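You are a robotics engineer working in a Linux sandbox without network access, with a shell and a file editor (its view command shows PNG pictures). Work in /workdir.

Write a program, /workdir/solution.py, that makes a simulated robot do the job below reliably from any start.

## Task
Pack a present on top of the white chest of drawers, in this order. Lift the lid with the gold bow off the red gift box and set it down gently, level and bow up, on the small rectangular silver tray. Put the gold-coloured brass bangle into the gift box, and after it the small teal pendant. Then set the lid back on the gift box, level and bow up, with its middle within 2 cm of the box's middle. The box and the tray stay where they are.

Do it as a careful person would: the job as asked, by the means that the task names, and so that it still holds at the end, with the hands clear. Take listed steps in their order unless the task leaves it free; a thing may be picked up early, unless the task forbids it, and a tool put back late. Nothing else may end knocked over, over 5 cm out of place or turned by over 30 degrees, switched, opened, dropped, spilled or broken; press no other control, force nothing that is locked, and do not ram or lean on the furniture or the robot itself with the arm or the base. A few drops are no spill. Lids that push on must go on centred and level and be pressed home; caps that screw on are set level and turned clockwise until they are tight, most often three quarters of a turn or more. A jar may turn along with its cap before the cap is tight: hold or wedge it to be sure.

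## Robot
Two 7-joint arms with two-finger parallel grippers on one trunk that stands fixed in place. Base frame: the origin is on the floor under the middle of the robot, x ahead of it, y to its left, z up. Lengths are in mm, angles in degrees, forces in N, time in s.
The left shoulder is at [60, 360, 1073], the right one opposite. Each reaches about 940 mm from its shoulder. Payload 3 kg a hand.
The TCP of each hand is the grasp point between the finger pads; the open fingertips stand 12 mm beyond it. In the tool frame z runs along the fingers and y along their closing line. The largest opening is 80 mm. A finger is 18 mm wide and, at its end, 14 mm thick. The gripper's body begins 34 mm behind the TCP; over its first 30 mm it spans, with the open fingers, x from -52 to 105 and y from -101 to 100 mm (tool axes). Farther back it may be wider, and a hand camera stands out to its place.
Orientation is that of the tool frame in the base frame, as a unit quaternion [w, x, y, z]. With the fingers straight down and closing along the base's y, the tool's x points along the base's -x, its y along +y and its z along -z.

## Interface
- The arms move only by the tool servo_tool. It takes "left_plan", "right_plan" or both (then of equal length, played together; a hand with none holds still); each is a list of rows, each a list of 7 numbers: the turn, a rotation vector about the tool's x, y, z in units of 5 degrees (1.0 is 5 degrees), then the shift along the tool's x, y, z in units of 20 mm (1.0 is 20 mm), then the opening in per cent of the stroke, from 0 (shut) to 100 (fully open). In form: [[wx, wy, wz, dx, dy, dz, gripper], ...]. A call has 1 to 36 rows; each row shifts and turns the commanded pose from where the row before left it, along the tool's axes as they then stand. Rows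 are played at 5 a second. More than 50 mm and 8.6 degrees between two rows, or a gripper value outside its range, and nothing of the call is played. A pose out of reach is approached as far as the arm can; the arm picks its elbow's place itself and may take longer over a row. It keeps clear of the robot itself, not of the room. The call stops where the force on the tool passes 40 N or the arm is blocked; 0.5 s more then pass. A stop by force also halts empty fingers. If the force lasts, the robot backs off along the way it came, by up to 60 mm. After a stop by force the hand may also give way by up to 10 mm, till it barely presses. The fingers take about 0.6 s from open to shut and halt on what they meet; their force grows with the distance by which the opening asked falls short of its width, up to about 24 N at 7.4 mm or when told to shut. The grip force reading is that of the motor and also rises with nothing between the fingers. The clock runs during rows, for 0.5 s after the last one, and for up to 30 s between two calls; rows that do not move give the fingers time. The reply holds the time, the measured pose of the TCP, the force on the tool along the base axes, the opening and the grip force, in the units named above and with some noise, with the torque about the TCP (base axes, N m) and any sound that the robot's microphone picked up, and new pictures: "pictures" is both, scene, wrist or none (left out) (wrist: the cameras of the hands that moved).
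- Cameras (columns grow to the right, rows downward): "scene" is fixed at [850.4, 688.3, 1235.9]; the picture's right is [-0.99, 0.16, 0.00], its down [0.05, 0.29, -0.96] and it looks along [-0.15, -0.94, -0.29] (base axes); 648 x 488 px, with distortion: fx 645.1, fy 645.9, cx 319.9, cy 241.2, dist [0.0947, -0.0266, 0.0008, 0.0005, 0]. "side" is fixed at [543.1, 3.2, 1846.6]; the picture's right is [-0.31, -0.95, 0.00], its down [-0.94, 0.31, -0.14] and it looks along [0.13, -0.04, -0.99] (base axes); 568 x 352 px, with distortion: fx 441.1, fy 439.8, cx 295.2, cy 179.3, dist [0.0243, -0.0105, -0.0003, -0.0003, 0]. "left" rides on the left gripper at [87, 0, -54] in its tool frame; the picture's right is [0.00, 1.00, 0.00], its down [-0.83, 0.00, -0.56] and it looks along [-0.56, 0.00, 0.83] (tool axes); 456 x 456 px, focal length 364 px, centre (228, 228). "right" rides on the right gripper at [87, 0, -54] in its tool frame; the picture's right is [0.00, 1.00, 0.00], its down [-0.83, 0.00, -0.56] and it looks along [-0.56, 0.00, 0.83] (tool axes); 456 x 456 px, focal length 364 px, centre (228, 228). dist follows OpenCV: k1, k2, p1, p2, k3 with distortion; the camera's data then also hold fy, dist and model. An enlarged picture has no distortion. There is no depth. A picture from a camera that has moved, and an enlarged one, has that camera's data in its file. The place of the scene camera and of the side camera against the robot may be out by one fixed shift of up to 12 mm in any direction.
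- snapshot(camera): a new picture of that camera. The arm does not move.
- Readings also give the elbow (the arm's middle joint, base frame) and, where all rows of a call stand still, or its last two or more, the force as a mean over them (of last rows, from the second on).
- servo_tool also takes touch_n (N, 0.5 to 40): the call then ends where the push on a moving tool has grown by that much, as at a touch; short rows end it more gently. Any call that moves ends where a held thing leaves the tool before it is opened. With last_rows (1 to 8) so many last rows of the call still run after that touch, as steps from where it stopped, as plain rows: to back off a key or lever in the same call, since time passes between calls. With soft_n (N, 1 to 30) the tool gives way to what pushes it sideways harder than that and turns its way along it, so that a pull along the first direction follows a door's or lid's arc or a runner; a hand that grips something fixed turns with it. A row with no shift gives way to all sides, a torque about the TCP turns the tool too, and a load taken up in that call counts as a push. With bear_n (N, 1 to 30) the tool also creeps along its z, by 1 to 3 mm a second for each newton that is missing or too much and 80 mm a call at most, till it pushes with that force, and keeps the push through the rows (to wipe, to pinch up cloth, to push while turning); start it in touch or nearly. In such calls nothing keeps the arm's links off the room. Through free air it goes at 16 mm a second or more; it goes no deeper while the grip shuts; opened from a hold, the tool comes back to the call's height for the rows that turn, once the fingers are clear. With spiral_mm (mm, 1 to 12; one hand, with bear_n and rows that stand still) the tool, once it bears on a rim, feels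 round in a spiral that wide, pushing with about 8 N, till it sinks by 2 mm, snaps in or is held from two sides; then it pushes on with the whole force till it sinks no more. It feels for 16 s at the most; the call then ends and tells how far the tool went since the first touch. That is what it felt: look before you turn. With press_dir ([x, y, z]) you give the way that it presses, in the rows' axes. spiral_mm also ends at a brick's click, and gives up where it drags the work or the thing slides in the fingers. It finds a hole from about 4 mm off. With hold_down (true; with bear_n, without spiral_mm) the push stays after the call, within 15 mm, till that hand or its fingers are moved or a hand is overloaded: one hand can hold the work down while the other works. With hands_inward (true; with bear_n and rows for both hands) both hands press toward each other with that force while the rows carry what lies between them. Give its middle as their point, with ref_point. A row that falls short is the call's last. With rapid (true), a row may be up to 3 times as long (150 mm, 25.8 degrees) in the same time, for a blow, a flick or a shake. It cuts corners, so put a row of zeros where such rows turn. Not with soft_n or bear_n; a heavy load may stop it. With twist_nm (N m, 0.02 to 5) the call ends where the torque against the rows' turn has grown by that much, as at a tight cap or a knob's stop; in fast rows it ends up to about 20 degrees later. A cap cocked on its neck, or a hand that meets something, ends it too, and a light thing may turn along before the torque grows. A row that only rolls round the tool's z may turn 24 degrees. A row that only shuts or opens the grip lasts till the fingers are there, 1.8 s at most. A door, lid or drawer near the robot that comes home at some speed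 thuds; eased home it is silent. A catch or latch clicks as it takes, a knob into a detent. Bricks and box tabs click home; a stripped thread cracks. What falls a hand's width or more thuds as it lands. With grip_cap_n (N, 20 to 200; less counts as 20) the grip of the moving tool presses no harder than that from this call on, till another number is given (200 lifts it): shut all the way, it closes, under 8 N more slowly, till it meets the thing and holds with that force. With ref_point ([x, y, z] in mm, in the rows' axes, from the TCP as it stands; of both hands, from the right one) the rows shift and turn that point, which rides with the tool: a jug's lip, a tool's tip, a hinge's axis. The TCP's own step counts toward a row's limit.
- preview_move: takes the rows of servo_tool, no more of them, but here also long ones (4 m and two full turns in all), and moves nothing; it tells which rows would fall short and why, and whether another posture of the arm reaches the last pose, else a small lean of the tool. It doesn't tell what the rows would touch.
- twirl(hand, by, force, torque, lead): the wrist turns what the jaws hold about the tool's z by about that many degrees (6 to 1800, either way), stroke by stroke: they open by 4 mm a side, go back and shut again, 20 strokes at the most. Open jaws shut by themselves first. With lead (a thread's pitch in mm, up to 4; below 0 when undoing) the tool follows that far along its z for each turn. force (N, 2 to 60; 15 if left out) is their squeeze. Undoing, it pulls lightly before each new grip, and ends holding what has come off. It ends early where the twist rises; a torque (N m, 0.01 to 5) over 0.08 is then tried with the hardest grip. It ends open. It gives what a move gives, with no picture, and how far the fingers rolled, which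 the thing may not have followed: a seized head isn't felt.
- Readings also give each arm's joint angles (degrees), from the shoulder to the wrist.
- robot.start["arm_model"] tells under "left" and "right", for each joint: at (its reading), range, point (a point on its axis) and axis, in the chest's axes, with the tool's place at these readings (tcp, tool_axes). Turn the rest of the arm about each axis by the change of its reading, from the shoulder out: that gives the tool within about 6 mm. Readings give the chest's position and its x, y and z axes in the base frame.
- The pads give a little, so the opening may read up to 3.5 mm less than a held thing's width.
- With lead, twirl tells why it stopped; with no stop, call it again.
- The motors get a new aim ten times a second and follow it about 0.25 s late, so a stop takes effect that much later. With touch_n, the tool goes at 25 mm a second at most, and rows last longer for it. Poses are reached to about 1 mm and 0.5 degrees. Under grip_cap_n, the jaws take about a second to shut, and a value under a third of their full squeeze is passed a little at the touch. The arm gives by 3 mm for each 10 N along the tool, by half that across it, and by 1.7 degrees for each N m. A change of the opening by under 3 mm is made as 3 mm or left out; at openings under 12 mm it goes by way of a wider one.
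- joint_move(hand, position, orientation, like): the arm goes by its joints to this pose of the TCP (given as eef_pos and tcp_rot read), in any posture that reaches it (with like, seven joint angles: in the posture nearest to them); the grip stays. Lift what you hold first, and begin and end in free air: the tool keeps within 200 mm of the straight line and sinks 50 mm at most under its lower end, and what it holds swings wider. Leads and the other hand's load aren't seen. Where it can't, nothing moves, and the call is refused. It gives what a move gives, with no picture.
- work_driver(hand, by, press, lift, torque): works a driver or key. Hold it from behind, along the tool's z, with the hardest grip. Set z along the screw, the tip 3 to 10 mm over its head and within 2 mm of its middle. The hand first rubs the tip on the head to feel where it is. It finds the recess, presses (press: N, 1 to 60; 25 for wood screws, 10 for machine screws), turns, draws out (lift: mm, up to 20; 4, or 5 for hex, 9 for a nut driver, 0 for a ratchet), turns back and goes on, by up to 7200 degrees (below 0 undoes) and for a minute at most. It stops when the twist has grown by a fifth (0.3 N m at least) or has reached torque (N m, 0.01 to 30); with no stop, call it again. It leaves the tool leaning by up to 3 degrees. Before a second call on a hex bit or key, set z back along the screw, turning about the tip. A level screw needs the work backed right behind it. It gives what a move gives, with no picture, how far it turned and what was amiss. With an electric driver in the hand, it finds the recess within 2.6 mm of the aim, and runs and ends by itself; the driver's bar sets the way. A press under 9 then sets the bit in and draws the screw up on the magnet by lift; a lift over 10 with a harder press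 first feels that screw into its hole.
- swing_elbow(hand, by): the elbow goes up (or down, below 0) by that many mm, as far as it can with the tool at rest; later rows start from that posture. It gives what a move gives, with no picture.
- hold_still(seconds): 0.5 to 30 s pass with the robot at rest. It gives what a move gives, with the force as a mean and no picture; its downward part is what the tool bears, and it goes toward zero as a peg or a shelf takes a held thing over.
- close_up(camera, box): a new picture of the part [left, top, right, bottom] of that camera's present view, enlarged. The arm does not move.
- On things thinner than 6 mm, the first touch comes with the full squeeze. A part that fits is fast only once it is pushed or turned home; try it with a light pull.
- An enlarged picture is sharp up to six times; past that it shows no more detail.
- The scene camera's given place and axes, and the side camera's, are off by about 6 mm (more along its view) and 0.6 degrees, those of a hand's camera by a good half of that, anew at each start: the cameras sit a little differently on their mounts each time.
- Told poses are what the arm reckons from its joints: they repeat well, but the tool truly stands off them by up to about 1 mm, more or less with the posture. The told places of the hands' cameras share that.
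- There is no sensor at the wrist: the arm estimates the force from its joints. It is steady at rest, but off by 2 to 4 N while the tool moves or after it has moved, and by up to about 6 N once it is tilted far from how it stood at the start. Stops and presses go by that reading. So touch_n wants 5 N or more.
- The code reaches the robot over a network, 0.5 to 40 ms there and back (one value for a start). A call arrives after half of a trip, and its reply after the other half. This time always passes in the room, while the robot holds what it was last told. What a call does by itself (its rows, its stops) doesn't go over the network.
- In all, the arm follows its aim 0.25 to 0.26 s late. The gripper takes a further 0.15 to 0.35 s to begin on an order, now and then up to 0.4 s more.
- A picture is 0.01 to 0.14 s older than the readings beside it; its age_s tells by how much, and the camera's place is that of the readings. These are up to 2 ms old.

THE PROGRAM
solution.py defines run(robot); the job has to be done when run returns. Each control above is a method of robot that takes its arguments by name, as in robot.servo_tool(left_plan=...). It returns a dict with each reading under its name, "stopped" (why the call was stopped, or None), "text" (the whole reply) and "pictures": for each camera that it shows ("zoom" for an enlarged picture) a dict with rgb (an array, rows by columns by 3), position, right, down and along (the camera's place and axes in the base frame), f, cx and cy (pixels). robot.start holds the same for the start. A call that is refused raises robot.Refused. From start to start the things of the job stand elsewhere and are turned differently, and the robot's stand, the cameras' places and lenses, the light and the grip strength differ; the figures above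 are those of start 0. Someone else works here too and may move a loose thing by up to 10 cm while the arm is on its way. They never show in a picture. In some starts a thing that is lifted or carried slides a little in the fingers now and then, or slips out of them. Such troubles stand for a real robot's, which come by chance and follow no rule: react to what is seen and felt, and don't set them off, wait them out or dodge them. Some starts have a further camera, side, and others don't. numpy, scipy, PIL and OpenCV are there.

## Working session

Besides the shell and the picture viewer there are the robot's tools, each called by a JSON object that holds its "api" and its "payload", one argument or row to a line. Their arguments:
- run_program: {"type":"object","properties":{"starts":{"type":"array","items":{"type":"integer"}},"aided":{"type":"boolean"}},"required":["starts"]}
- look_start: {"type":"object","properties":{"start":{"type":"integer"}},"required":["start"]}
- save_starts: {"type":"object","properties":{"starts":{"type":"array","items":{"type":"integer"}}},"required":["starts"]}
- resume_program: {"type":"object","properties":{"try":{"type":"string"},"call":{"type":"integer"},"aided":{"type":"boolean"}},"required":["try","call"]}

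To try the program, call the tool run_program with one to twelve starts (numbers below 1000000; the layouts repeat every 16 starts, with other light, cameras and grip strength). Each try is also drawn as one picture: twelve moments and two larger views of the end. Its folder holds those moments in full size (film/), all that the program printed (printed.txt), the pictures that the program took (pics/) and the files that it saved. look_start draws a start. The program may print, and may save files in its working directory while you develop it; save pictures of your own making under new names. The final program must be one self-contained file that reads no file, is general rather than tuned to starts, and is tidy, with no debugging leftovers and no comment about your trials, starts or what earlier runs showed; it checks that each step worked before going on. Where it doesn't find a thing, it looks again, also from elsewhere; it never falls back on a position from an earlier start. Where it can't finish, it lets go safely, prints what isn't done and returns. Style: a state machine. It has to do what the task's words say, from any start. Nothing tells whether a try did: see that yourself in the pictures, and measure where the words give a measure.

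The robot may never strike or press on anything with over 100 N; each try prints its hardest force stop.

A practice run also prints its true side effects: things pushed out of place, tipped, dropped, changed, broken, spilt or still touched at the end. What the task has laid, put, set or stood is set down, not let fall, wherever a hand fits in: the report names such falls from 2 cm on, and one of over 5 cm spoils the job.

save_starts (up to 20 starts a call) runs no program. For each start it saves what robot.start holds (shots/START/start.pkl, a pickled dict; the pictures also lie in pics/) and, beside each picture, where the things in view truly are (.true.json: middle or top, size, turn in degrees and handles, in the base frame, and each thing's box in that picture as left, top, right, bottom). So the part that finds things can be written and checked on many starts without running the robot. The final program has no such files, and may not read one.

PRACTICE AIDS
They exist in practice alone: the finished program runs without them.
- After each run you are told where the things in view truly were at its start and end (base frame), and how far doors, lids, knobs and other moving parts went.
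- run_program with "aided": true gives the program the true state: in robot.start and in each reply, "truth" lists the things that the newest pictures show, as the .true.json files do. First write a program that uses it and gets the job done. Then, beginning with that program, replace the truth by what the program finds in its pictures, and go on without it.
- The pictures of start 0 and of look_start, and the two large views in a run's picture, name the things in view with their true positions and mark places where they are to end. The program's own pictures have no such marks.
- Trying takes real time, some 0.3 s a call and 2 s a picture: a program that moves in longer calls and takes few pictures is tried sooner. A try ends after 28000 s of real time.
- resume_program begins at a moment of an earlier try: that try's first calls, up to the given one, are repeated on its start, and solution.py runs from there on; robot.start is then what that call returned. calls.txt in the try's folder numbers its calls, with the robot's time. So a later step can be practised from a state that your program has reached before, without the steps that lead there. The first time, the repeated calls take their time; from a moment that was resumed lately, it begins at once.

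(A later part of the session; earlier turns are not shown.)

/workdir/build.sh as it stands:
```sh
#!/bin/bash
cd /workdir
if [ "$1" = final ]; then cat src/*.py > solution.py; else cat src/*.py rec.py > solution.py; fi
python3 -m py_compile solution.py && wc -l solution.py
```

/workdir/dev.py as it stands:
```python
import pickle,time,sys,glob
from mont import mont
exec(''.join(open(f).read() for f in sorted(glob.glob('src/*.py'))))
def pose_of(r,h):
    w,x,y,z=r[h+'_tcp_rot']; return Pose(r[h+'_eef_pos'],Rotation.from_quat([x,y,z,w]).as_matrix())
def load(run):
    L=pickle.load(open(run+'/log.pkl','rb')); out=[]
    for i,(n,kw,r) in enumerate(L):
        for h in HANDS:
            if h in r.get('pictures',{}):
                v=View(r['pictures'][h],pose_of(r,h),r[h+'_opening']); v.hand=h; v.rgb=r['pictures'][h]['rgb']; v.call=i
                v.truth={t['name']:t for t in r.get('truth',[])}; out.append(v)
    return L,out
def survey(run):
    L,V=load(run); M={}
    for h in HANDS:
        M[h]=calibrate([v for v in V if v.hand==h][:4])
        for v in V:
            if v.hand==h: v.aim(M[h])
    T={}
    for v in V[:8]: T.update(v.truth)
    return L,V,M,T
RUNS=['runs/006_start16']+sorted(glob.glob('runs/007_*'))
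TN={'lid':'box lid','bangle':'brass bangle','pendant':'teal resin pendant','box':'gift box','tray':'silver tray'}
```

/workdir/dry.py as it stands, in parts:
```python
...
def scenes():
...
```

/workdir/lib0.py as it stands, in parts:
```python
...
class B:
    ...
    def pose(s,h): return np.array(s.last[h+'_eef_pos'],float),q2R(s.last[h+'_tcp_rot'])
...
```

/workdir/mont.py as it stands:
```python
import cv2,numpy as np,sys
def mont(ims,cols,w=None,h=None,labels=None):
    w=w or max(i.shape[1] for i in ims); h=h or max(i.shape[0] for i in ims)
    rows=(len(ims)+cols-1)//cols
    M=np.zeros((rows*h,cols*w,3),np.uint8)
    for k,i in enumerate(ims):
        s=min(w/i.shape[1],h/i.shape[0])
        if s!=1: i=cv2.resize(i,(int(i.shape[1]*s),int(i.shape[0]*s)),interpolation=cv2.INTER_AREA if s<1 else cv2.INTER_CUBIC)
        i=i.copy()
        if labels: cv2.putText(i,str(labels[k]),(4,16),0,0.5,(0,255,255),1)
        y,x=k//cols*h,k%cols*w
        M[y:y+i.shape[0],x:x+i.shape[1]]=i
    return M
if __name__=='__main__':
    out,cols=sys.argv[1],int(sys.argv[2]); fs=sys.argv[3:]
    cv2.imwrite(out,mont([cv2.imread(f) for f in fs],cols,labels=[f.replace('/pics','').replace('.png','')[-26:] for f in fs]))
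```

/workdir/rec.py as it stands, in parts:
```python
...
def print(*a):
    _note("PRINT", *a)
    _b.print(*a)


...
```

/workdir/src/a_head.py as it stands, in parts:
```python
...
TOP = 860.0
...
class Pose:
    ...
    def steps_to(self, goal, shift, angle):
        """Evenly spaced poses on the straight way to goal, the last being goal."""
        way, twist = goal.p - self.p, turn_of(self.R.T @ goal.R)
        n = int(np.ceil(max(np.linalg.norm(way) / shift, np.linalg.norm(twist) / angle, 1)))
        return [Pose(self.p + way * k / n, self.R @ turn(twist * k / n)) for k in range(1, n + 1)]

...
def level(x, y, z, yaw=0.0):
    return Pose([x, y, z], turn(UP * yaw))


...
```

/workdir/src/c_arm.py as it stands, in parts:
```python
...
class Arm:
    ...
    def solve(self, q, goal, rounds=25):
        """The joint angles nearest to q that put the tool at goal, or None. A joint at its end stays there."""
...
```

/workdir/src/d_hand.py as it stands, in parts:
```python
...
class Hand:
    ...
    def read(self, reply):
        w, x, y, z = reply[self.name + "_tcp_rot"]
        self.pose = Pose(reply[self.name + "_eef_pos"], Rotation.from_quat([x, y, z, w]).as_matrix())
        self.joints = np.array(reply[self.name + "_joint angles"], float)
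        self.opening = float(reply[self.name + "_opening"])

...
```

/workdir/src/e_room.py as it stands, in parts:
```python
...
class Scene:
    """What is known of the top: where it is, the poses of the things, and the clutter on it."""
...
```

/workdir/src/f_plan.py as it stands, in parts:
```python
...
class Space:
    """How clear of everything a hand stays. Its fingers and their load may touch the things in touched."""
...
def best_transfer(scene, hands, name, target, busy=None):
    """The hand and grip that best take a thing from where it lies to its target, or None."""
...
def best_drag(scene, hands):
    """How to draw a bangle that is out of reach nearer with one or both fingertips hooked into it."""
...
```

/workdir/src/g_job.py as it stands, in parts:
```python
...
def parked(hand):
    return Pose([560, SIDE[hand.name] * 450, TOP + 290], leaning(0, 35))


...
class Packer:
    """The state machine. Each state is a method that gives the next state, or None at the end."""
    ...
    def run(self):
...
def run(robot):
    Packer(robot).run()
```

```bash
cd /workdir; cat dry.py; cat rec.py; cat st.sh tr.sh; cat ev.py
```

```text
# kinematic dry run: real survey scene, perfect looks afterwards
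from dev import *
import os
from multiprocessing import Pool
def scenes():
    out={}
    for run in RUNS+['runs/009_start19']+sorted(glob.glob('runs/013_*')):
        L,V,M,T=survey(run); V=[v for v in V if v.call>0][:6]
        sc=Scene(V)
        for n in ('tray','lid','bangle','pendant'): sc.locate(n,V)
        sc.poses['box']=level(*sc.poses['lid'].p[:2],TOP,sc.poses['lid'].yaw); sc.poses['lid']=sc.poses['box'].moved(UP*6)
        sc.map_clutter(V)
        k=[i for i,(n,kw,r) in enumerate(L) if r.get('pictures')][6]
        out[int(run.split('start')[1])%16]=(sc.__dict__,L[0][2],L[min(k+1,len(L)-1)][2])
    pickle.dump(out,open('v/scenes.pkl','wb'))
if sys.argv[1]=='make': scenes(); sys.exit()
S=pickle.load(open('v/scenes.pkl','rb'))
class Rob:
    Refused=type('R',(Exception,),{})
def one(job):
    lay,seed=job; d,start,after=S[lay]; log=[]; rng=np.random.default_rng(seed)
    rob=Rob(); rob.start=start
    P=Packer(rob); sc=Scene.__new__(Scene); sc.__dict__=dict(d); sc.poses=dict(d['poses']); P.scene=sc
    note=''
    if seed:
        name=['bangle','pendant','box','tray'][seed%4]; tree=sc.tree([name]+['lid']*(name=='box'))
        while True:
            a=rng.uniform(0,360); q=sc.poses[name].moved(toward(a)*rng.uniform(40,100))
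            if tree.query(q(BODIES[name]))[0].min()>12 and sc.front+5<q(BODIES[name])[:,0].min() and q(BODIES[name])[:,0].max()<sc.front+TOP_DEPTH-10 and tree.query(q.p+UP*6)[0]>20: break
        sc.poses[name]=q; note='%s->%s d%.0f f%.0f'%(name,q.p[:2].round(),min(apart(q.p,h.arm.shoulder) for h in P.hands),q.p[0]-sc.front)
        if name=='box': sc.poses['lid']=q.moved(UP*6)
    worst=[99,0]
    def play(self,poses,**o):
        for p in poses:
            q=self.arm.solve(self.joints,p)
            if q is None: log.append('!IK'); continue
            self.joints=q; self.pose=p
        if P.held is not None: worst[1]=max(worst[1],(self.pose@P.held).p[2]-TOP)
        self.opening=GRIPS[P.name].width if self.asked==GRIPS[P.name].squeeze and (P.plan.shift is None) else self.asked
        return {'stopped':o.get('touch_n') and P.held is not None and 'touch'}
    def unwind(self):
        if np.abs(self.joints-self.easy_posture)[[0,2]].max()>45: log.append('unwind'); self.joints=self.easy_posture
    Hand.unwind=unwind
    Hand.play=play
    class V_:
        def without(s,p): return s
    Hand.look=lambda s:V_()
    Scene.locate=lambda s,n,v,r=0:s.poses[n].at_height(s.rest(n,s.poses[n].p)) if s.poses.update({n:s.poses[n].at_height(s.rest(n,s.poses[n].p))}) is None else 0
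    Packer.still_held=lambda s,v:True
    Packer.run.__globals__['tray_is_gone']=lambda *a:False
    def survey_(s): log.append('survey'); s.use(None); return s.choose
    Packer.survey=survey_; Packer.unfold=lambda s:s.choose
    Packer.run.__globals__['print']=lambda *a:log.append('['+' '.join(map(str,a))+']')
    for h in P.hands:
        h.read(after)
        for p in h.pose.steps_to(parked(h),30,8): h.joints=h.arm.solve(h.joints,p); h.pose=p
        h.easy_posture=h.joints
    rd=Packer.reach_down
    def reach(s):
        t=s.scene.poses[s.name]@s.plan.grip
        log.append('%s%s:%s%.0f/%.0f(%.0f)'%(s.name[0],'' if s.plan.shift is None else 'DRAG',s.hand.name[0].upper(),180-t.tilt,wrap(tool_heading(t)),s.plan.score)); rd(s)
    P.reach_down=lambda:reach(P)
    t=time.time()
    try: P.run()
    except Exception as e:
        import traceback; log.append(traceback.format_exc()[-400:])
    ok='packed' in log[-1]
    return ok,'%2d %d %s %s t%.0f h%.0f %s'%(lay,seed,'ok ' if ok else 'BAD',note,time.time()-t,worst[1],' '.join(log[:-1] if ok else log)[:330])
import builtins
if __name__=='__main__':
    seeds=eval(sys.argv[1]); lays=eval(sys.argv[2]) if len(sys.argv)>2 else sorted(S)
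    with Pool(os.cpu_count(),maxtasksperchild=1) as p: R=p.map(one,[(l,s) for l in lays for s in seeds],1)
    for ok,r in R:
        if len(R)<30 or not ok or '[' in r.split(' t')[1] or '!' in r: builtins.print(r)
    builtins.print(sum(ok for ok,_ in R),'of',len(R))


import builtins as _b, traceback as _tb, time as _t
_LOG = open("trace.txt", "w")


def _note(*a):
    _b.print(*a, file=_LOG, flush=True)


def print(*a):
    _note("PRINT", *a)
    _b.print(*a)


class _Recorder:
    def __init__(self, robot):
        self._r, self.start, self.Refused = robot, robot.start, robot.Refused
        self.log = [("start", {}, robot.start)]

    def __getattr__(self, name):
        def call(**kw):
            reply = getattr(self._r, name)(**kw)
            self.log.append((name, kw, reply))
            h = kw.get("hand") or ("left" if "left_plan" in kw else "right")
            _note("      #%d %s t=%.0f n=%d %s op %.1f F%s q%s %s%s" % (
                len(self.log) - 1, h[0], reply["time_s"], len(kw.get(h + "_plan", "")), reply[h + "_eef_pos"], reply[h + "_opening"],
                [round(x) for x in reply[h + "_ft_force"]], [round(x) for x in reply[h + "_joint angles"]],
                "PIC " if reply.get("pictures") else "", "STOP " + reply["stopped"] if reply["stopped"] else ""))
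            if reply.get("truth") and reply.get("pictures"):
                _note("        truth", [(t["name"].split()[-1], t.get("centre"), t.get("yaw"), t.get("foot_top_z")) for t in reply["truth"]
                                 if t["name"] in ("box lid", "gift box", "brass bangle", "teal resin pendant")])
            return reply
        return call


def _wrap(cls, name, after):
    f = getattr(cls, name)

    def g(self, *a, **k):
        if after is None:
            _note("STATE", name, self.step)
        r = f(self, *a, **k)
        if after:
            _note("   ", name, after(self, a, r))
        return r
    setattr(cls, name, g)


for _n in "survey choose approach draw_nearer grasp carry regrip set_down check put_back recover search finish give_up".split():
    _wrap(Packer, _n, None)
_fits = []
_fit0 = fit_thing


def fit_thing(*a):
    r = _fit0(*a)
    _fits.append(r)
    return r


def _last(n=2):
    out = "nfit %d " % len(_fits) + " | ".join("%s %.2f %.2f" % f for f in _fits[-n:])
    _fits.clear()
    return out


_wrap(Scene, "locate", lambda s, a, r: "%s -> %s   %s" % (a[0], r, _last()))
_wrap(Packer, "still_held", lambda s, a, r: "%s held %s   %s" % (r, s.held.p.round(1), _last()))
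_bt = best_transfer


def best_transfer(scene, hands, name, *a):
    r = _bt(scene, hands, name, *a)
    t = r and scene.poses[name] @ r.grip
    _note("    plan", name, r and "%s score %.0f lean %.0f head %.0f" % (r.hand.name, r.score, 180 - t.tilt, wrap(tool_heading(t))))
    return r


def run(robot):
    import pickle
    r = _Recorder(robot)
    p = Packer(r)
    try:
        p.run()
    except Exception:
        _note(_tb.format_exc())
        raise
    finally:
        pickle.dump(r.log, open("log.pkl", "wb"))
#!/bin/bash
# one line of states
for d in "$@"; do echo "== $d $(grep '^      #' $d/trace.txt | tail -1 | awk '{print $1,$3}')"; grep -E '^(STATE|PRINT|Trace|[A-Za-z]*Error)' $d/trace.txt | sed -E 's/STATE //; s/ ([0-9])$/\1/; s/PRINT (.*)/[\1]/' | cut -c1-110 | tr '\n' ' ' | sed -E 's/choose[0-9] approach([0-9]) grasp[0-9] carry[0-9] set_down[0-9] check[0-9]/OK\1/g'; echo; done
#!/bin/bash
# short trace
for d in "$@"; do echo "== $d"; grep -v '^      #' $d/trace.txt | grep -v '^        truth' | sed -E 's/ +nfit [0-9]+.* ([0-9.]+ [0-9.]+)$/ (\1)/; s/STATE //' | cut -c1-150; done
import pickle,sys,numpy as np
# truth timeline: print changes of things between pictures
for run in sys.argv[1:]:
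    L=pickle.load(open(run+'/log.pkl','rb')); last={}; print('==',run)
    for i,(n,kw,r) in enumerate(L):
        out=[]
        for t in r.get('truth',[]) if r.get('pictures') else []:
            if 'centre' in t and 'yaw' in t and 'cabinet' not in t['name'] and 'drawer' not in t['name']:
                k=t['name'].split()[-1]; s=(*t['centre'],t['yaw'],t.get('tilt',0))
                if k in last and (np.abs(np.subtract(s[:3],last[k][:3])).max()>1.5 or abs((s[3]-last[k][3]+180)%360-180)>1.5 or abs(s[4]-last[k][4])>1.5): out.append('%s %s'%(k,[int(x) for x in s])); last[k]=s
                last.setdefault(k,s)
        if out: print(i,'; '.join(out))
```

```bash
cd /workdir; export OMP_NUM_THREADS=1; ./build.sh; time python3 dry.py '[0]' 2>&1 | tail -20
```

```text
1617 solution.py
 0 0 ok   t8 h48 l:L35/4(16) b:R20/15(26) p:R30/-2(27) l:L39/-20(21)
 1 0 ok   t13 h48 l:R39/3(20) bDRAG:R42/-35(11) b:R35/30(8) p:R35/32(17) l:R39/22(26)
 2 0 ok   t7 h48 l:R30/3(28) b:R25/-30(16) p:R30/-59(27) l:R30/34(33)
 3 0 ok   t8 h48 l:R20/3(30) b:R20/8(26) p:R15/15(33) l:R15/36(34)
 4 0 ok   t9 h88 l:L15/4(30) b:R15/-8(23) p:R30/-44(8) l:L15/-30(31)
 5 0 ok   t8 h48 l:L30/4(26) b:L25/-0(28) p:L20/-40(29) l:L25/-24(35)
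 6 0 ok   t13 h48 l:L42/3(17) bDRAG:R42/-10(16) b:R30/-8(27) p:R20/-11(35) l:L42/-10(19)
 7 0 ok   t7 h48 l:R25/4(30) b:R20/15(30) p:R15/-59(-2) l:R25/20(35)
 8 0 ok   t10 h60 l:R35/3(22) b:R30/15(20) p:R35/-1(18) l:R35/6(26)
 9 0 ok   t10 h72 l:R15/4(30) b:R45/15(-4) p:R25/14(24) l:R15/42(35)
10 0 ok   t9 h48 l:R30/3(28) b:R25/8(30) p:R25/32(31) l:R35/24(28)
11 0 ok   t7 h48 l:L25/4(28) b:R25/0(25) p:R15/28(37) l:L25/-14(31)
12 0 ok   t8 h48 l:R25/3(29) b:R20/22(30) p:R45/-9(-1) l:R30/40(34)
13 0 ok   t9 h48 l:R20/3(30) b:R20/15(29) p:R15/22(36) l:R20/34(36)
14 0 ok   t8 h48 l:L30/4(26) b:L20/15(9) p:L25/-33(28) l:L25/-20(34)
15 0 ok   t14 h48 l:R20/3(31) bDRAG:R35/0(23) b:R20/15(30) p:R20/-48(35) l:R20/34(36)
16 of 16
real	1m18.183s
user	2m27.349s
sys	0m0.406s
```

```bash
cd /workdir; export OMP_NUM_THREADS=1; cat > t15.py <<'EOF'
from dev import *
S=pickle.load(open('v/scenes.pkl','rb'))
class Rob:
    Refused=type('R',(Exception,),{})
def setup(lay):
    d,start,after=S[lay]
    rob=Rob(); rob.start=start
    P=Packer(rob); sc=Scene.__new__(Scene); sc.__dict__=dict(d); sc.poses=dict(d['poses']); P.scene=sc
    for h in P.hands:
        h.read(after)
        for p in h.pose.steps_to(parked(h),30,8): h.joints=h.arm.solve(h.joints,p); h.pose=p
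    sc.poses['lid']=level(*sc.poses['tray'].p[:2],TOP+9,sc.poses['tray'].yaw+45)
    return P,sc
if __name__=='__main__':
  for lay in map(int,sys.argv[1:]):
    P,sc=setup(lay)
    print(lay,sc.front,sc.poses)
    p=best_transfer(sc,P.hands,'bangle','box'); print(p and (p.score,p.hand.name))
    d=best_drag(sc,P.hands); print(d and (d.score,d.hand.name,d.opening,d.shift))
EOF
python3 t15.py 9 14; cat dev.py | head -40; ls runs | tail -40
```

```text
9 522.0 {'tray': [666.0, 162.0, 860.0] yaw 8.0 tilt 0.0, 'lid': [666.0, 162.0, 869.0] yaw 53.0 tilt 0.0, 'bangle': [934.4, -103.1, 860.0] yaw -0.0 tilt 0.0, 'pendant': [621.5, 40.4, 860.0] yaw -45.6 tilt 0.0, 'box': [752.4, 31.4, 860.0] yaw 0.4 tilt 0.0}
(np.float64(-6.723225493135549), 'right')
(np.float64(15.84505901408664), 'right', 80.0, array([-64.01250395,  11.28713155,  -0.        ]))
14 622.0 {'tray': [758.0, 160.0, 860.0] yaw -88.0 tilt 0.0, 'lid': [758.0, 160.0, 869.0] yaw -43.0 tilt 0.0, 'bangle': [871.6, 116.8, 860.0] yaw 0.0 tilt 0.0, 'pendant': [706.2, -44.7, 860.0] yaw 124.2 tilt 0.0, 'box': [852.4, 14.0, 860.0] yaw 0.7 tilt 0.0}
(np.float64(-0.05410546520657533), 'left')
None
import pickle,time,sys,glob
from mont import mont
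exec(''.join(open(f).read() for f in sorted(glob.glob('src/*.py'))))
def pose_of(r,h):
    w,x,y,z=r[h+'_tcp_rot']; return Pose(r[h+'_eef_pos'],Rotation.from_quat([x,y,z,w]).as_matrix())
def load(run):
    L=pickle.load(open(run+'/log.pkl','rb')); out=[]
    for i,(n,kw,r) in enumerate(L):
        for h in HANDS:
            if h in r.get('pictures',{}):
                v=View(r['pictures'][h],pose_of(r,h),r[h+'_opening']); v.hand=h; v.rgb=r['pictures'][h]['rgb']; v.call=i
                v.truth={t['name']:t for t in r.get('truth',[])}; out.append(v)
    return L,out
def survey(run):
    L,V=load(run); M={}
    for h in HANDS:
        M[h]=calibrate([v for v in V if v.hand==h][:4])
        for v in V:
            if v.hand==h: v.aim(M[h])
    T={}
    for v in V[:8]: T.update(v.truth)
    return L,V,M,T
RUNS=['runs/006_start16']+sorted(glob.glob('runs/007_*'))
TN={'lid':'box lid','bangle':'brass bangle','pendant':'teal resin pendant','box':'gift box','tray':'silver tray'}
004_start3
005_start0
005_start1
005_start6
005_start9
006_start16
007_start17
007_start18
007_start22
007_start23
007_start24
007_start25
007_start27
007_start28
007_start30
007_start31
008_start19
009_start17
009_start19
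009_start22
009_start31
010_start17
010_start22
010_start23
010_start28
010_start30
010_start31
011_start22
012_start22
013_start22
013_start31
013_start32
013_start34
013_start36
013_start37
013_start40
013_start41
013_start42
013_start43
013_start45
```

```bash
cd /workdir; export OMP_NUM_THREADS=1; python3 - <<'EOF'
s=open('dry.py').read()
s=s.replace("    t=time.time()\n    try: P.run()","""    if os.environ.get('DBG'):
        G=Packer.run.__globals__; bd=G['best_drag']
        def bd2(sc,hands):
            r=bd(sc,hands); builtins.print('drag',r and (r.score,r.hand.name,r.opening,r.shift),[h.joints.round() for h in hands]); return r
        G['best_drag']=bd2
        ro=Space.route
        def ro2(s,arm,j,a,b):
            r=ro(s,arm,j,a,b); builtins.print('route',P.step,P.held is not None,a,'->',[w.p.round().tolist() for w in r or []]); return r
        Space.route=ro2
    t=time.time()
    try: P.run()""")
open('dry.py','w').write(s)
EOF
DBG=1 python3 dry.py '[0]' '[9]'; DBG=1 python3 dry.py '[0]' '[4]'
```

```text
route 0 False [560.0, -450.0, 1150.0] yaw -180.0 tilt 145.0 -> [[706.0, 28.0, 971.0]]
route 0 False [706.3, 28.2, 971.3] yaw -176.1 tilt 165.0 -> [[751.0, 31.0, 970.0], [751.0, 31.0, 958.0]]
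route 0 True [751.2, 31.3, 958.3] yaw -176.1 tilt 165.0 -> [[594.0, 98.0, 958.0]]
route 0 True [594.0, 98.3, 958.3] yaw -138.5 tilt 165.0 -> [[665.0, 161.0, 958.0], [665.0, 161.0, 939.0]]
route 0 False [665.1, 161.2, 934.3] yaw -138.5 tilt 165.0 -> [[665.0, 161.0, 954.0], [631.0, 131.0, 954.0]]
drag None [array([  12.,  -26.,  -22.,  145.,   -7.,   25., -186.]), array([  28.,   37.,   16.,   88.,  -13.,   41., -173.])]
route 1 False [631.4, 131.4, 954.3] yaw -138.5 tilt 165.0 -> [[889.0, -115.0, 951.0], [889.0, -115.0, 935.0]]
route 1 False [889.0, -115.2, 935.1] yaw -165.0 tilt 135.0 -> [[932.0, -104.0, 900.0]]
route 1 True [932.5, -103.6, 900.1] yaw -165.0 tilt 135.0 -> [[670.0, 31.0, 952.0], [670.0, 31.0, 940.0]]
route 1 True [670.4, 30.8, 940.1] yaw -179.6 tilt 135.0 -> [[750.0, 31.0, 940.0], [750.0, 31.0, 928.0]]
route 1 False [750.4, 31.4, 928.1] yaw -179.6 tilt 135.0 -> [[750.0, 31.0, 948.0], [705.0, 31.0, 948.0]]
route 2 False [705.4, 31.1, 948.1] yaw -179.6 tilt 135.0 -> [[578.0, 29.0, 948.0], [578.0, 29.0, 932.0]]
route 2 False [577.9, 29.2, 931.6] yaw -165.6 tilt 155.0 -> [[622.0, 40.0, 932.0], [622.0, 40.0, 897.0]]
route 2 True [621.5, 40.4, 891.6] yaw -165.6 tilt 155.0 -> [[622.0, 40.0, 920.0], [695.0, 15.0, 920.0]]
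route 2 True [694.5, 15.5, 919.6] yaw -164.6 tilt 155.0 -> [[752.0, 31.0, 920.0]]
route 2 False [752.4, 31.4, 922.6] yaw -164.6 tilt 155.0 -> [[752.0, 31.0, 943.0], [709.0, 19.0, 943.0]]
route 3 False [709.0, 19.4, 942.6] yaw -164.6 tilt 155.0 -> [[709.0, 19.0, 970.0], [631.0, 131.0, 974.0]]
route 3 False [631.4, 131.4, 974.3] yaw -138.5 tilt 165.0 -> [[665.0, 161.0, 970.0], [665.0, 161.0, 939.0]]
route 3 True [665.1, 161.2, 939.3] yaw -138.5 tilt 165.0 -> [[665.0, 161.0, 958.0], [656.0, 25.0, 958.0]]
route 3 True [656.4, 24.9, 958.3] yaw -176.1 tilt 165.0 -> [[751.0, 31.0, 958.0]]
route 3 False [751.2, 31.3, 958.3] yaw -176.1 tilt 165.0 -> [[751.0, 31.0, 970.0], [706.0, 28.0, 978.0]]
route 3 False [706.3, 28.2, 978.3] yaw -176.1 tilt 165.0 -> [[640.0, -260.0, 1090.0]]
 9 0 ok   t10 h72 l:R15/4(30) b:R45/15(-4) p:R25/14(24) l:R15/42(35)
1 of 1
route 0 False [560.0, 450.0, 1150.0] yaw -180.0 tilt 145.0 -> [[756.0, 11.0, 971.0]]
route 0 False [756.2, 11.0, 971.3] yaw -176.4 tilt 165.0 -> [[801.0, 14.0, 970.0], [801.0, 14.0, 958.0]]
route 0 True [801.1, 13.8, 958.3] yaw -176.4 tilt 165.0 -> [[599.0, 56.0, 958.0]]
route 0 True [599.4, 56.0, 958.3] yaw 150.5 tilt 165.0 -> [[669.0, 17.0, 958.0], [669.0, 17.0, 939.0]]
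route 0 False [669.0, 16.6, 934.3] yaw 150.5 tilt 165.0 -> [[669.0, 17.0, 954.0], [630.0, 39.0, 954.0]]
route 1 False [629.8, 38.7, 954.3] yaw 150.5 tilt 165.0 -> [[630.0, 39.0, 970.0], [640.0, 260.0, 1090.0]]
route 1 False [560.0, -450.0, 1150.0] yaw -180.0 tilt 145.0 -> [[724.0, -158.0, 970.0], [724.0, -158.0, 959.0]]
route 1 False [724.1, -157.7, 958.7] yaw 172.5 tilt 165.0 -> [[769.0, -164.0, 959.0], [769.0, -164.0, 899.0]]
route 1 True [768.7, -163.6, 898.7] yaw 172.5 tilt 165.0 -> [[769.0, -164.0, 967.0], [727.0, -18.0, 967.0]]
route 1 True [726.6, -17.6, 966.7] yaw -157.4 tilt 165.0 -> [[800.0, 13.0, 967.0], [800.0, 13.0, 927.0]]
route 1 False [800.4, 13.1, 926.7] yaw -157.4 tilt 165.0 -> [[800.0, 13.0, 947.0], [759.0, -4.0, 947.0]]
route 2 False [758.9, -4.2, 946.7] yaw -157.4 tilt 165.0 -> [[657.0, 151.0, 947.0], [657.0, 151.0, 932.0]]
route 2 False [656.9, 150.7, 931.9] yaw 136.3 tilt 150.0 -> [[689.0, 120.0, 932.0], [689.0, 120.0, 897.0]]
route 2 True [689.5, 119.6, 891.9] yaw 136.3 tilt 150.0 -> [[689.0, 120.0, 932.0], [753.0, -21.0, 932.0]]
route 2 True [753.2, -20.6, 931.9] yaw -144.9 tilt 150.0 -> [[802.0, 14.0, 932.0], [802.0, 14.0, 920.0]]
route 2 False [802.3, 13.9, 922.9] yaw -144.9 tilt 150.0 -> [[802.0, 14.0, 943.0], [765.0, -12.0, 943.0]]
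route 3 False [765.5, -12.0, 942.9] yaw -144.9 tilt 150.0 -> [[765.0, -12.0, 970.0], [640.0, -260.0, 1090.0]]
route 3 False [560.0, 450.0, 1150.0] yaw -180.0 tilt 145.0 -> [[630.0, 39.0, 974.0]]
route 3 False [629.8, 38.7, 974.3] yaw 150.5 tilt 165.0 -> [[669.0, 17.0, 970.0], [669.0, 17.0, 939.0]]
route 3 True [669.0, 16.6, 939.3] yaw 150.5 tilt 165.0 -> [[669.0, 17.0, 958.0], [706.0, 8.0, 958.0]]
route 3 True [706.3, 7.9, 958.3] yaw -176.4 tilt 165.0 -> [[801.0, 14.0, 958.0]]
route 3 False [801.1, 13.8, 958.3] yaw -176.4 tilt 165.0 -> [[801.0, 14.0, 970.0], [756.0, 11.0, 978.0]]
route 3 False [756.2, 11.0, 978.3] yaw -176.4 tilt 165.0 -> [[640.0, 260.0, 1090.0]]
 4 0 ok   t9 h88 l:L15/4(30) b:R15/-8(23) p:R30/-44(8) l:L15/-30(31)
1 of 1
```

```bash
cd /workdir; ./st.sh runs/013_start41; grep -E 'plan|STOP' runs/013_start41/trace.txt | cut -c1-220; export OMP_NUM_THREADS=1; (time python3 dry.py 'range(1,9)' > v/dry1.txt 2>&1) 2> v/dry1.time &
```

```text
== runs/013_start41 #184 t=289
survey0 OK0 choose0 approach1 grasp1 carry1 set_down1 [Setback: the bangle stopped short of its seat] recover1 carry1 put_back1 survey1 [Setback: no clear way] recover1 search1 choose1 approach1 draw_nearer1 OK1 choose1 approach2 OK2 OK3 choose3 finish3 [The present is packed.] 
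    plan lid right score 31 lean 15 head 7
      #40 r t=74 n=21 [664.4, 160.7, 919.2] op 15.3 F[0, -1, 1] q[30, 49, 15, 74, -14, 45, -176] STOP stopped in row 20 (right hand): the force on the tool changed by as much as was asked; the commanded pose now lies on 
    plan bangle right score -2 lean 42 head 15
      #66 r t=118 n=31 [750.3, 29.6, 893.9] op 34.4 F[0, 0, -2] q[30, 45, -3, 95, -15, -2, -158] STOP stopped in row 18 (right hand): the force on the tool changed by as much as was asked; the commanded pose now lies on 
      #71 r t=127 n=20 [930.7, -101.8, 881.6] op 34.6 F[0, 0, -2] q[11, 74, 11, 44, -16, 21, -174] STOP stopped in row 13 (right hand): the force on the tool changed by as much as was asked; the commanded pose now lies o
    plan bangle right score 2 lean 42 head 7
    plan bangle right score 14 lean 35 head 7
    plan bangle right score 23 lean 25 head 7
    plan bangle right score 18 lean 35 head 7
      #113 r t=196 n=31 [747.5, 28.7, 885.5] op 33.2 F[-2, -1, -1] q[48, 48, -23, 90, -17, 15, -128] STOP stopped in row 26 (right hand): the force on the tool changed by as much as was asked; the commanded pose now lies
    plan pendant right score 24 lean 25 head 14
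    plan pendant right score 35 lean 15 head 33
      #132 r t=222 n=20 [621.0, 42.2, 874.3] op 37.2 F[0, 0, 0] q[34, 33, 2, 107, -4, 26, -174] STOP stopped in row 20 (right hand): the force on the tool changed by as much as was asked; the commanded pose now lies on t
    plan lid right score 31 lean 15 head 50
      #175 r t=278 n=30 [747.5, 34.0, 915.6] op 15.3 F[1, -1, 0] q[35, 48, -6, 74, -2, 45, -152] STOP stopped in row 30 (right hand): the force on the tool changed by as much as was asked; the commanded pose now lies on 
```

{"api": "run_program", "payload": {
  "starts": [22,41,52,53,55],
  "aided": true
}}

```text
start 22: the program ran to its end; ended at 289 s after 176 calls; force stops 0; side effects: none; picture: runs/014_start22/film.png
truly, at the start (base frame, mm): box lid middle [807.0, -25.0, 892.0], turned 180.0 degrees; silver tray top [889.0, 117.0, 864.0], turned 101.0 degrees; brass bangle middle [937.0, -270.0, 868.0], turned -102.0 degrees; gift box middle [807.0, -25.0, 876.0], turned 180.0 degrees; teal resin pendant middle [630.0, 21.0, 863.0], turned 42.0 degrees; rubber stamp middle [679.0, -250.0, 899.0], turned -90.0 degrees; ink pad middle [729.0, -370.0, 868.0], turned -90.0 degrees; kitchen scale tare button middle [584.0, 275.0, 879.0], slid to -0.0 (shut 0.0, open 2.0); bottom right small parts cabinet drawer middle [915.0, -145.0, 1160.0], slid to 0.0 (shut 0.0, open 125.0); middle left small parts cabinet drawer middle [915.0, 146.0, 1257.0], slid to 0.0 (shut 0.0, open 125.0); bottom left small parts cabinet drawer middle [915.0, 146.0, 1160.0], slid to 0.0 (shut 0.0, open 125.0); middle right small parts cabinet drawer middle [915.0, -145.0, 1257.0], slid to 0.0 (shut 0.0, open 125.0); middle second small parts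 cabinet drawer middle [915.0, 49.0, 1257.0], slid to 0.0 (shut 0.0, open 125.0); kitchen scale middle [670.0, 330.0, 869.0], turned -90.0 degrees; top left small parts cabinet drawer middle [915.0, 146.0, 1354.0], slid to 0.0 (shut 0.0, open 125.0); bottom second small parts cabinet drawer middle [915.0, 49.0, 1160.0], slid to 0.0 (shut 0.0, open 125.0)
truly, at the end (base frame, mm): box lid middle [808.0, -25.0, 892.0], turned -175.0 degrees; silver tray top [889.0, 117.0, 864.0], turned 100.0 degrees; brass bangle middle [813.0, -25.0, 872.0], turned -79.0 degrees; gift box middle [809.0, -25.0, 876.0], turned -174.0 degrees; teal resin pendant middle [809.0, -23.0, 867.0], turned 63.0 degrees; kitchen scale middle [670.0, 330.0, 869.0], turned -90.0 degrees; kitchen scale tare button middle [584.0, 275.0, 879.0], slid to -0.0 (shut 0.0, open 2.0); ink pad middle [729.0, -370.0, 868.0], turned -90.0 degrees; rubber stamp middle [668.0, -249.0, 899.0], turned -71.0 degrees; pencil middle [883.0, -374.0, 949.0], turned -29.0 degrees; pen middle [886.0, -405.0, 935.0], turned 29.0 degrees; pen middle [909.0, -418.0, 935.0], turned 91.0 degrees; marker pen middle [913.0, -373.0, 931.0], turned 17.0 degrees; pencil middle [938.0, -405.0, 949.0], turned 150.0 degrees; pen pot middle [911.0, -390.0, 909.0], turned -90.0 degrees; pen middle [935.0, -376.0, 935.0], turned -152.0 degrees
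truly, parts that move: kitchen scale tare button slides from 0 (shut) to 2 (open) mm: -0 at the start, -0 to -0 on the way, -0 at the end; bottom right small parts cabinet drawer slides from 0 (shut) to 125 (open) mm: 0 at the start, 0 to 0 on the way, 0 at the end; middle left small parts cabinet drawer slides from 0 (shut) to 125 (open) mm: 0 at the start, 0 to 0 on the way, 0 at the end; bottom left small parts cabinet drawer slides from 0 (shut) to 125 (open) mm: 0 at the start, 0 to 0 on the way, 0 at the end; middle right small parts cabinet drawer slides from 0 (shut) to 125 (open) mm: 0 at the start, 0 to 0 on the way, 0 at the end; middle second small parts cabinet drawer slides from 0 (shut) to 125 (open) mm: 0 at the start, 0 to 0 on the way, 0 at the end; top left small parts cabinet drawer slides from 0 (shut) to 125 (open) mm: 0 at the start, 0 to 0 on the way, 0 at the end; bottom second small parts cabinet drawer slides from 0 (shut) to 125 (open) mm: 0 at the start, 0 to 0 on the way, 0 at the end
The present is packed.

start 41: the program ran to its end; ended at 275 s after 164 calls; force stops 0; side effects: none; picture: runs/014_start41/film.png
truly, at the start (base frame, mm): box lid middle [749.0, 31.0, 892.0], turned 180.0 degrees; silver tray top [664.0, 163.0, 864.0], turned 8.0 degrees; brass bangle middle [931.0, -103.0, 868.0], turned -39.0 degrees; gift box middle [749.0, 31.0, 876.0], turned 180.0 degrees; teal resin pendant middle [616.0, 40.0, 863.0], turned 103.0 degrees; rubber stamp middle [620.0, -194.0, 899.0], turned -90.0 degrees; ink pad middle [670.0, -314.0, 868.0], turned -90.0 degrees; kitchen scale tare button middle [584.0, 275.0, 879.0], slid to -0.0 (shut 0.0, open 2.0); kitchen scale middle [670.0, 330.0,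 869.0], turned -90.0 degrees; silver display tray middle [664.0, 163.0, 864.0], turned 8.0 degrees; pencil middle [883.0, -374.0, 949.0], turned -29.0 degrees; bottom right small parts cabinet drawer middle [915.0, -146.0, 1160.0], slid to 0.0 (shut 0.0, open 125.0); pen middle [886.0, -405.0, 935.0], turned 29.0 degrees; middle right small parts cabinet drawer middle [915.0, -146.0, 1257.0], slid to 0.0 (shut 0.0, open 125.0); bottom left small parts cabinet drawer middle [915.0, 145.0, 1160.0], slid to 0.0 (shut 0.0, open 125.0); middle left small parts cabinet drawer middle [915.0, 145.0, 1257.0], slid to 0.0 (shut 0.0, open 125.0)
truly, at the end (base frame, mm): box lid middle [751.0, 31.0, 892.0], turned -176.0 degrees; silver tray top [664.0, 163.0, 864.0], turned 8.0 degrees; brass bangle middle [752.0, 29.0, 872.0], turned -66.0 degrees; gift box middle [750.0, 31.0, 876.0], turned -176.0 degrees; teal resin pendant middle [748.0, 29.0, 867.0], turned 91.0 degrees; kitchen scale middle [670.0, 330.0, 869.0], turned -90.0 degrees; kitchen scale tare button middle [584.0, 275.0, 879.0], slid to -0.0 (shut 0.0, open 2.0); ink pad middle [670.0, -314.0, 868.0], turned -90.0 degrees; rubber stamp middle [620.0, -194.0, 899.0], turned -90.0 degrees; pencil middle [883.0, -374.0, 949.0], turned -29.0 degrees; pen middle [886.0, -405.0, 935.0], turned 29.0 degrees; pen middle [909.0, -418.0, 935.0], turned 91.0 degrees; silver display tray middle [664.0, 163.0, 864.0], turned 8.0 degrees; marker pen middle [913.0, -373.0, 931.0], turned 17.0 degrees; pencil middle [938.0, -406.0, 949.0], turned 150.0 degrees; pen pot middle [910.0, -390.0, 909.0], turned -90.0 degrees
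truly, parts that move: kitchen scale tare button slides from 0 (shut) to 2 (open) mm: -0 at the start, -0 to -0 on the way, -0 at the end; bottom right small parts cabinet drawer slides from 0 (shut) to 125 (open) mm: 0 at the start, 0 to 0 on the way, 0 at the end; middle right small parts cabinet drawer slides from 0 (shut) to 125 (open) mm: 0 at the start, 0 to 0 on the way, 0 at the end; bottom left small parts cabinet drawer slides from 0 (shut) to 125 (open) mm: 0 at the start, 0 to 0 on the way, 0 at the end; middle left small parts cabinet drawer slides from 0 (shut) to 125 (open) mm: 0 at the start, 0 to 0 on the way, 0 at the end; top left small parts cabinet drawer slides from 0 (shut) to 125 (open) mm: 0 at the start, 0 to 0 on the way, 0 at the end; middle second small parts cabinet drawer slides from 0 (shut) to 125 (open) mm: 0 at the start, 0 to 0 on the way, 0 at the end; bottom second small parts cabinet drawer slides from 0 (shut) to 125 (open) mm: 0 at the start, 0 to 0 on the way, 0 at the end
The present is packed.

start 52: the program ran to its end; ended at 497 s after 290 calls; force stops 0; side effects: gift box was pushed out of place; picture: runs/014_start52/film.png
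truly, at the start (base frame, mm): box lid middle [799.0, 13.0, 892.0], turned 180.0 degrees; silver tray top [669.0, 15.0, 864.0], turned 172.0 degrees; brass bangle middle [770.0, -165.0, 868.0], turned 148.0 degrees; gift box middle [799.0, 13.0, 876.0], turned 180.0 degrees; teal resin pendant middle [687.0, 123.0, 863.0], turned 5.0 degrees; kitchen scale tare button middle [634.0, 275.0, 879.0], slid to -0.0 (shut 0.0, open 2.0); kitchen scale middle [720.0, 330.0, 869.0], turned -90.0 degrees; rubber stamp middle [670.0, -212.0, 899.0], turned -90.0 degrees; ink pad middle [720.0, -332.0, 868.0], turned -90.0 degrees; bottom left small parts cabinet drawer middle [965.0, 145.0, 1160.0], slid to 0.0 (shut 0.0, open 125.0); middle left small parts cabinet drawer middle [965.0, 145.0, 1257.0], slid to 0.0 (shut 0.0, open 125.0); silver display tray middle [669.0, 15.0, 864.0], turned 172.0 degrees; bottom right small parts cabinet drawer middle [965.0, -146.0, 1160.0], slid to 0.0 (shut 0.0, open 125.0)
truly, at the end (base frame, mm): box lid middle [671.0, 14.0, 895.0], turned -148.0 degrees; silver tray top [669.0, 15.0, 864.0], turned 172.0 degrees; brass bangle middle [769.0, -169.0, 868.0], turned 135.0 degrees; gift box middle [600.0, -35.0, 883.0], turned -148.0 degrees; teal resin pendant middle [687.0, 123.0, 863.0], turned 5.0 degrees; kitchen scale tare button middle [634.0, 275.0, 879.0], slid to -0.0 (shut 0.0, open 2.0); ink pad middle [720.0, -332.0, 868.0], turned -90.0 degrees; kitchen scale middle [720.0, 330.0, 869.0], turned -90.0 degrees; rubber stamp middle [670.0, -212.0, 899.0], turned -90.0 degrees
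truly, parts that move: kitchen scale tare button slides from 0 (shut) to 2 (open) mm: -0 at the start, -0 to -0 on the way, -0 at the end; bottom left small parts cabinet drawer slides from 0 (shut) to 125 (open) mm: 0 at the start, 0 to 0 on the way, 0 at the end; middle left small parts cabinet drawer slides from 0 (shut) to 125 (open) mm: 0 at the start, 0 to 0 on the way, 0 at the end; bottom right small parts cabinet drawer slides from 0 (shut) to 125 (open) mm: 0 at the start, 0 to 0 on the way, 0 at the end; middle right small parts cabinet drawer slides from 0 (shut) to 125 (open) mm: 0 at the start, 0 to 0 on the way, 0 at the end; top right small parts cabinet drawer slides from 0 (shut) to 125 (open) mm: 0 at the start, 0 to 0 on the way, 0 at the end; top left small parts cabinet drawer slides from 0 (shut) to 125 (open) mm: 0 at the start, 0 to 0 on the way, 0 at the end; middle second small parts cabinet drawer slides from 0 (shut) to 125 (open) mm: 0 at the start, 0 to 0 on the way, 0 at the end
No clear way to take the lid
No clear way to take the lid
No clear way to take the lid
Not done: the lid onto the tray; the bangle into the box; the pendant into the box; the lid onto the box

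start 53: the program ran to its end; ended at 210 s after 132 calls; force stops 0; side effects: none; picture: runs/014_start53/film.png
truly, at the start (base frame, mm): box lid middle [849.0, 10.0, 892.0], turned 180.0 degrees; silver tray top [704.0, 122.0, 864.0], turned 171.0 degrees; brass bangle middle [653.0, -27.0, 868.0], turned -62.0 degrees; gift box middle [849.0, 10.0, 876.0], turned 180.0 degrees; teal resin pendant middle [733.0, -119.0, 863.0], turned -165.0 degrees; rubber stamp middle [720.0, -215.0, 899.0], turned -90.0 degrees; ink pad middle [770.0, -335.0, 868.0], turned -90.0 degrees; kitchen scale tare button middle [684.0, 275.0, 879.0], slid to -0.0 (shut 0.0, open 2.0); bottom right small parts cabinet drawer middle [1015.0, -146.0, 1160.0], slid to 0.0 (shut 0.0, open 125.0); copper jump ring middle [971.0, -40.0, 1230.0], turned 180.0 degrees; middle right small parts cabinet drawer middle [1015.0, -146.0, 1257.0], slid to 0.0 (shut 0.0, open 125.0); bottom third small parts cabinet drawer middle [1015.0, -49.0, 1160.0], slid to 0.0 (shut 0.0, open 125.0); pencil middle [983.0, -374.0, 949.0], turned -29.0 degrees; silver display tray middle [704.0, 122.0, 864.0], turned 171.0 degrees; kitchen scale middle [770.0, 330.0, 869.0], turned -90.0 degrees; middle third small parts cabinet drawer middle [1015.0, -49.0, 1257.0], slid to 0.0 (shut 0.0, open 125.0)
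truly, at the end (base frame, mm): box lid middle [851.0, 14.0, 892.0], turned -179.0 degrees; silver tray top [704.0, 122.0, 864.0], turned 171.0 degrees; brass bangle middle [851.0, 12.0, 872.0], turned -98.0 degrees; gift box middle [850.0, 13.0, 876.0], turned -178.0 degrees; teal resin pendant middle [852.0, 9.0, 867.0], turned -139.0 degrees; kitchen scale tare button middle [684.0, 275.0, 879.0], slid to -0.0 (shut 0.0, open 2.0); ink pad middle [770.0, -335.0, 868.0], turned -90.0 degrees; kitchen scale middle [770.0, 330.0, 869.0], turned -90.0 degrees; rubber stamp middle [720.0, -215.0, 899.0], turned -90.0 degrees
truly, parts that move: kitchen scale tare button slides from 0 (shut) to 2 (open) mm: -0 at the start, -0 to -0 on the way, -0 at the end; bottom right small parts cabinet drawer slides from 0 (shut) to 125 (open) mm: 0 at the start, 0 to 0 on the way, 0 at the end; middle right small parts cabinet drawer slides from 0 (shut) to 125 (open) mm: 0 at the start, 0 to 0 on the way, 0 at the end; bottom third small parts cabinet drawer slides from 0 (shut) to 125 (open) mm: 0 at the start, 0 to 0 on the way, 0 at the end; middle third small parts cabinet drawer slides from 0 (shut) to 125 (open) mm: 0 at the start, 0 to 0 on the way, 0 at the end; middle left small parts cabinet drawer slides from 0 (shut) to 125 (open) mm: 0 at the start, 0 to 0 on the way, 0 at the end; bottom left small parts cabinet drawer slides from 0 (shut) to 125 (open) mm: 0 at the start, 0 to 0 on the way, 0 at the end; top left small parts cabinet drawer slides from 0 (shut) to 125 (open) mm: 0 at the start, 0 to 0 on the way, 0 at the end
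Setback: the lid stopped short of its seat
The present is packed.

start 55: the program ran to its end; ended at 196 s after 122 calls; force stops 0; side effects: none; picture: runs/014_start55/film.png
truly, at the start (base frame, mm): box lid middle [853.0, -125.0, 892.0], turned -180.0 degrees; silver tray top [675.0, -78.0, 864.0], turned -5.0 degrees; brass bangle middle [856.0, -277.0, 868.0], turned 55.0 degrees; gift box middle [853.0, -125.0, 876.0], turned -180.0 degrees; teal resin pendant middle [633.0, -179.0, 863.0], turned -166.0 degrees; rubber stamp middle [724.0, -350.0, 899.0], turned -90.0 degrees; silver display tray middle [675.0, -78.0, 864.0], turned -5.0 degrees; ink pad middle [774.0, -470.0, 868.0], turned -90.0 degrees
truly, at the end (base frame, mm): box lid middle [854.0, -125.0, 892.0], turned -178.0 degrees; silver tray top [675.0, -78.0, 864.0], turned -5.0 degrees; brass bangle middle [854.0, -124.0, 872.0], turned 65.0 degrees; gift box middle [853.0, -125.0, 876.0], turned -178.0 degrees; teal resin pendant middle [858.0, -123.0, 867.0], turned -93.0 degrees; rubber stamp middle [724.0, -350.0, 899.0], turned -90.0 degrees; ink pad middle [774.0, -470.0, 868.0], turned -90.0 degrees; kitchen scale middle [720.0, 230.0, 869.0], turned -90.0 degrees; kitchen scale tare button middle [634.0, 175.0, 879.0], slid to -0.0 (shut 0.0, open 2.0); pencil middle [933.0, -474.0, 949.0], turned -29.0 degrees; pen middle [936.0, -505.0, 935.0], turned 29.0 degrees
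truly, parts that move: kitchen scale tare button slides from 0 (shut) to 2 (open) mm: -0 at the start, -0 to -0 on the way, -0 at the end; bottom right small parts cabinet drawer slides from 0 (shut) to 125 (open) mm: 0 at the start, 0 to 0 on the way, 0 at the end; middle right small parts cabinet drawer slides from 0 (shut) to 125 (open) mm: 0 at the start, 0 to 0 on the way, 0 at the end; bottom third small parts cabinet drawer slides from 0 (shut) to 125 (open) mm: 0 at the start, 0 to 0 on the way, 0 at the end; middle third small parts cabinet drawer slides from 0 (shut) to 125 (open) mm: 0 at the start, 0 to 0 on the way, 0 at the end; top right small parts cabinet drawer slides from 0 (shut) to 125 (open) mm: 0 at the start, 0 to 0 on the way, 0 at the end; top third small parts cabinet drawer slides from 0 (shut) to 125 (open) mm: 0 at the start, 0 to 0 on the way, 0 at the end; middle left small parts cabinet drawer slides from 0 (shut) to 125 (open) mm: 0 at the start, 0 to 0 on the way, 0 at the end
The present is packed.
```

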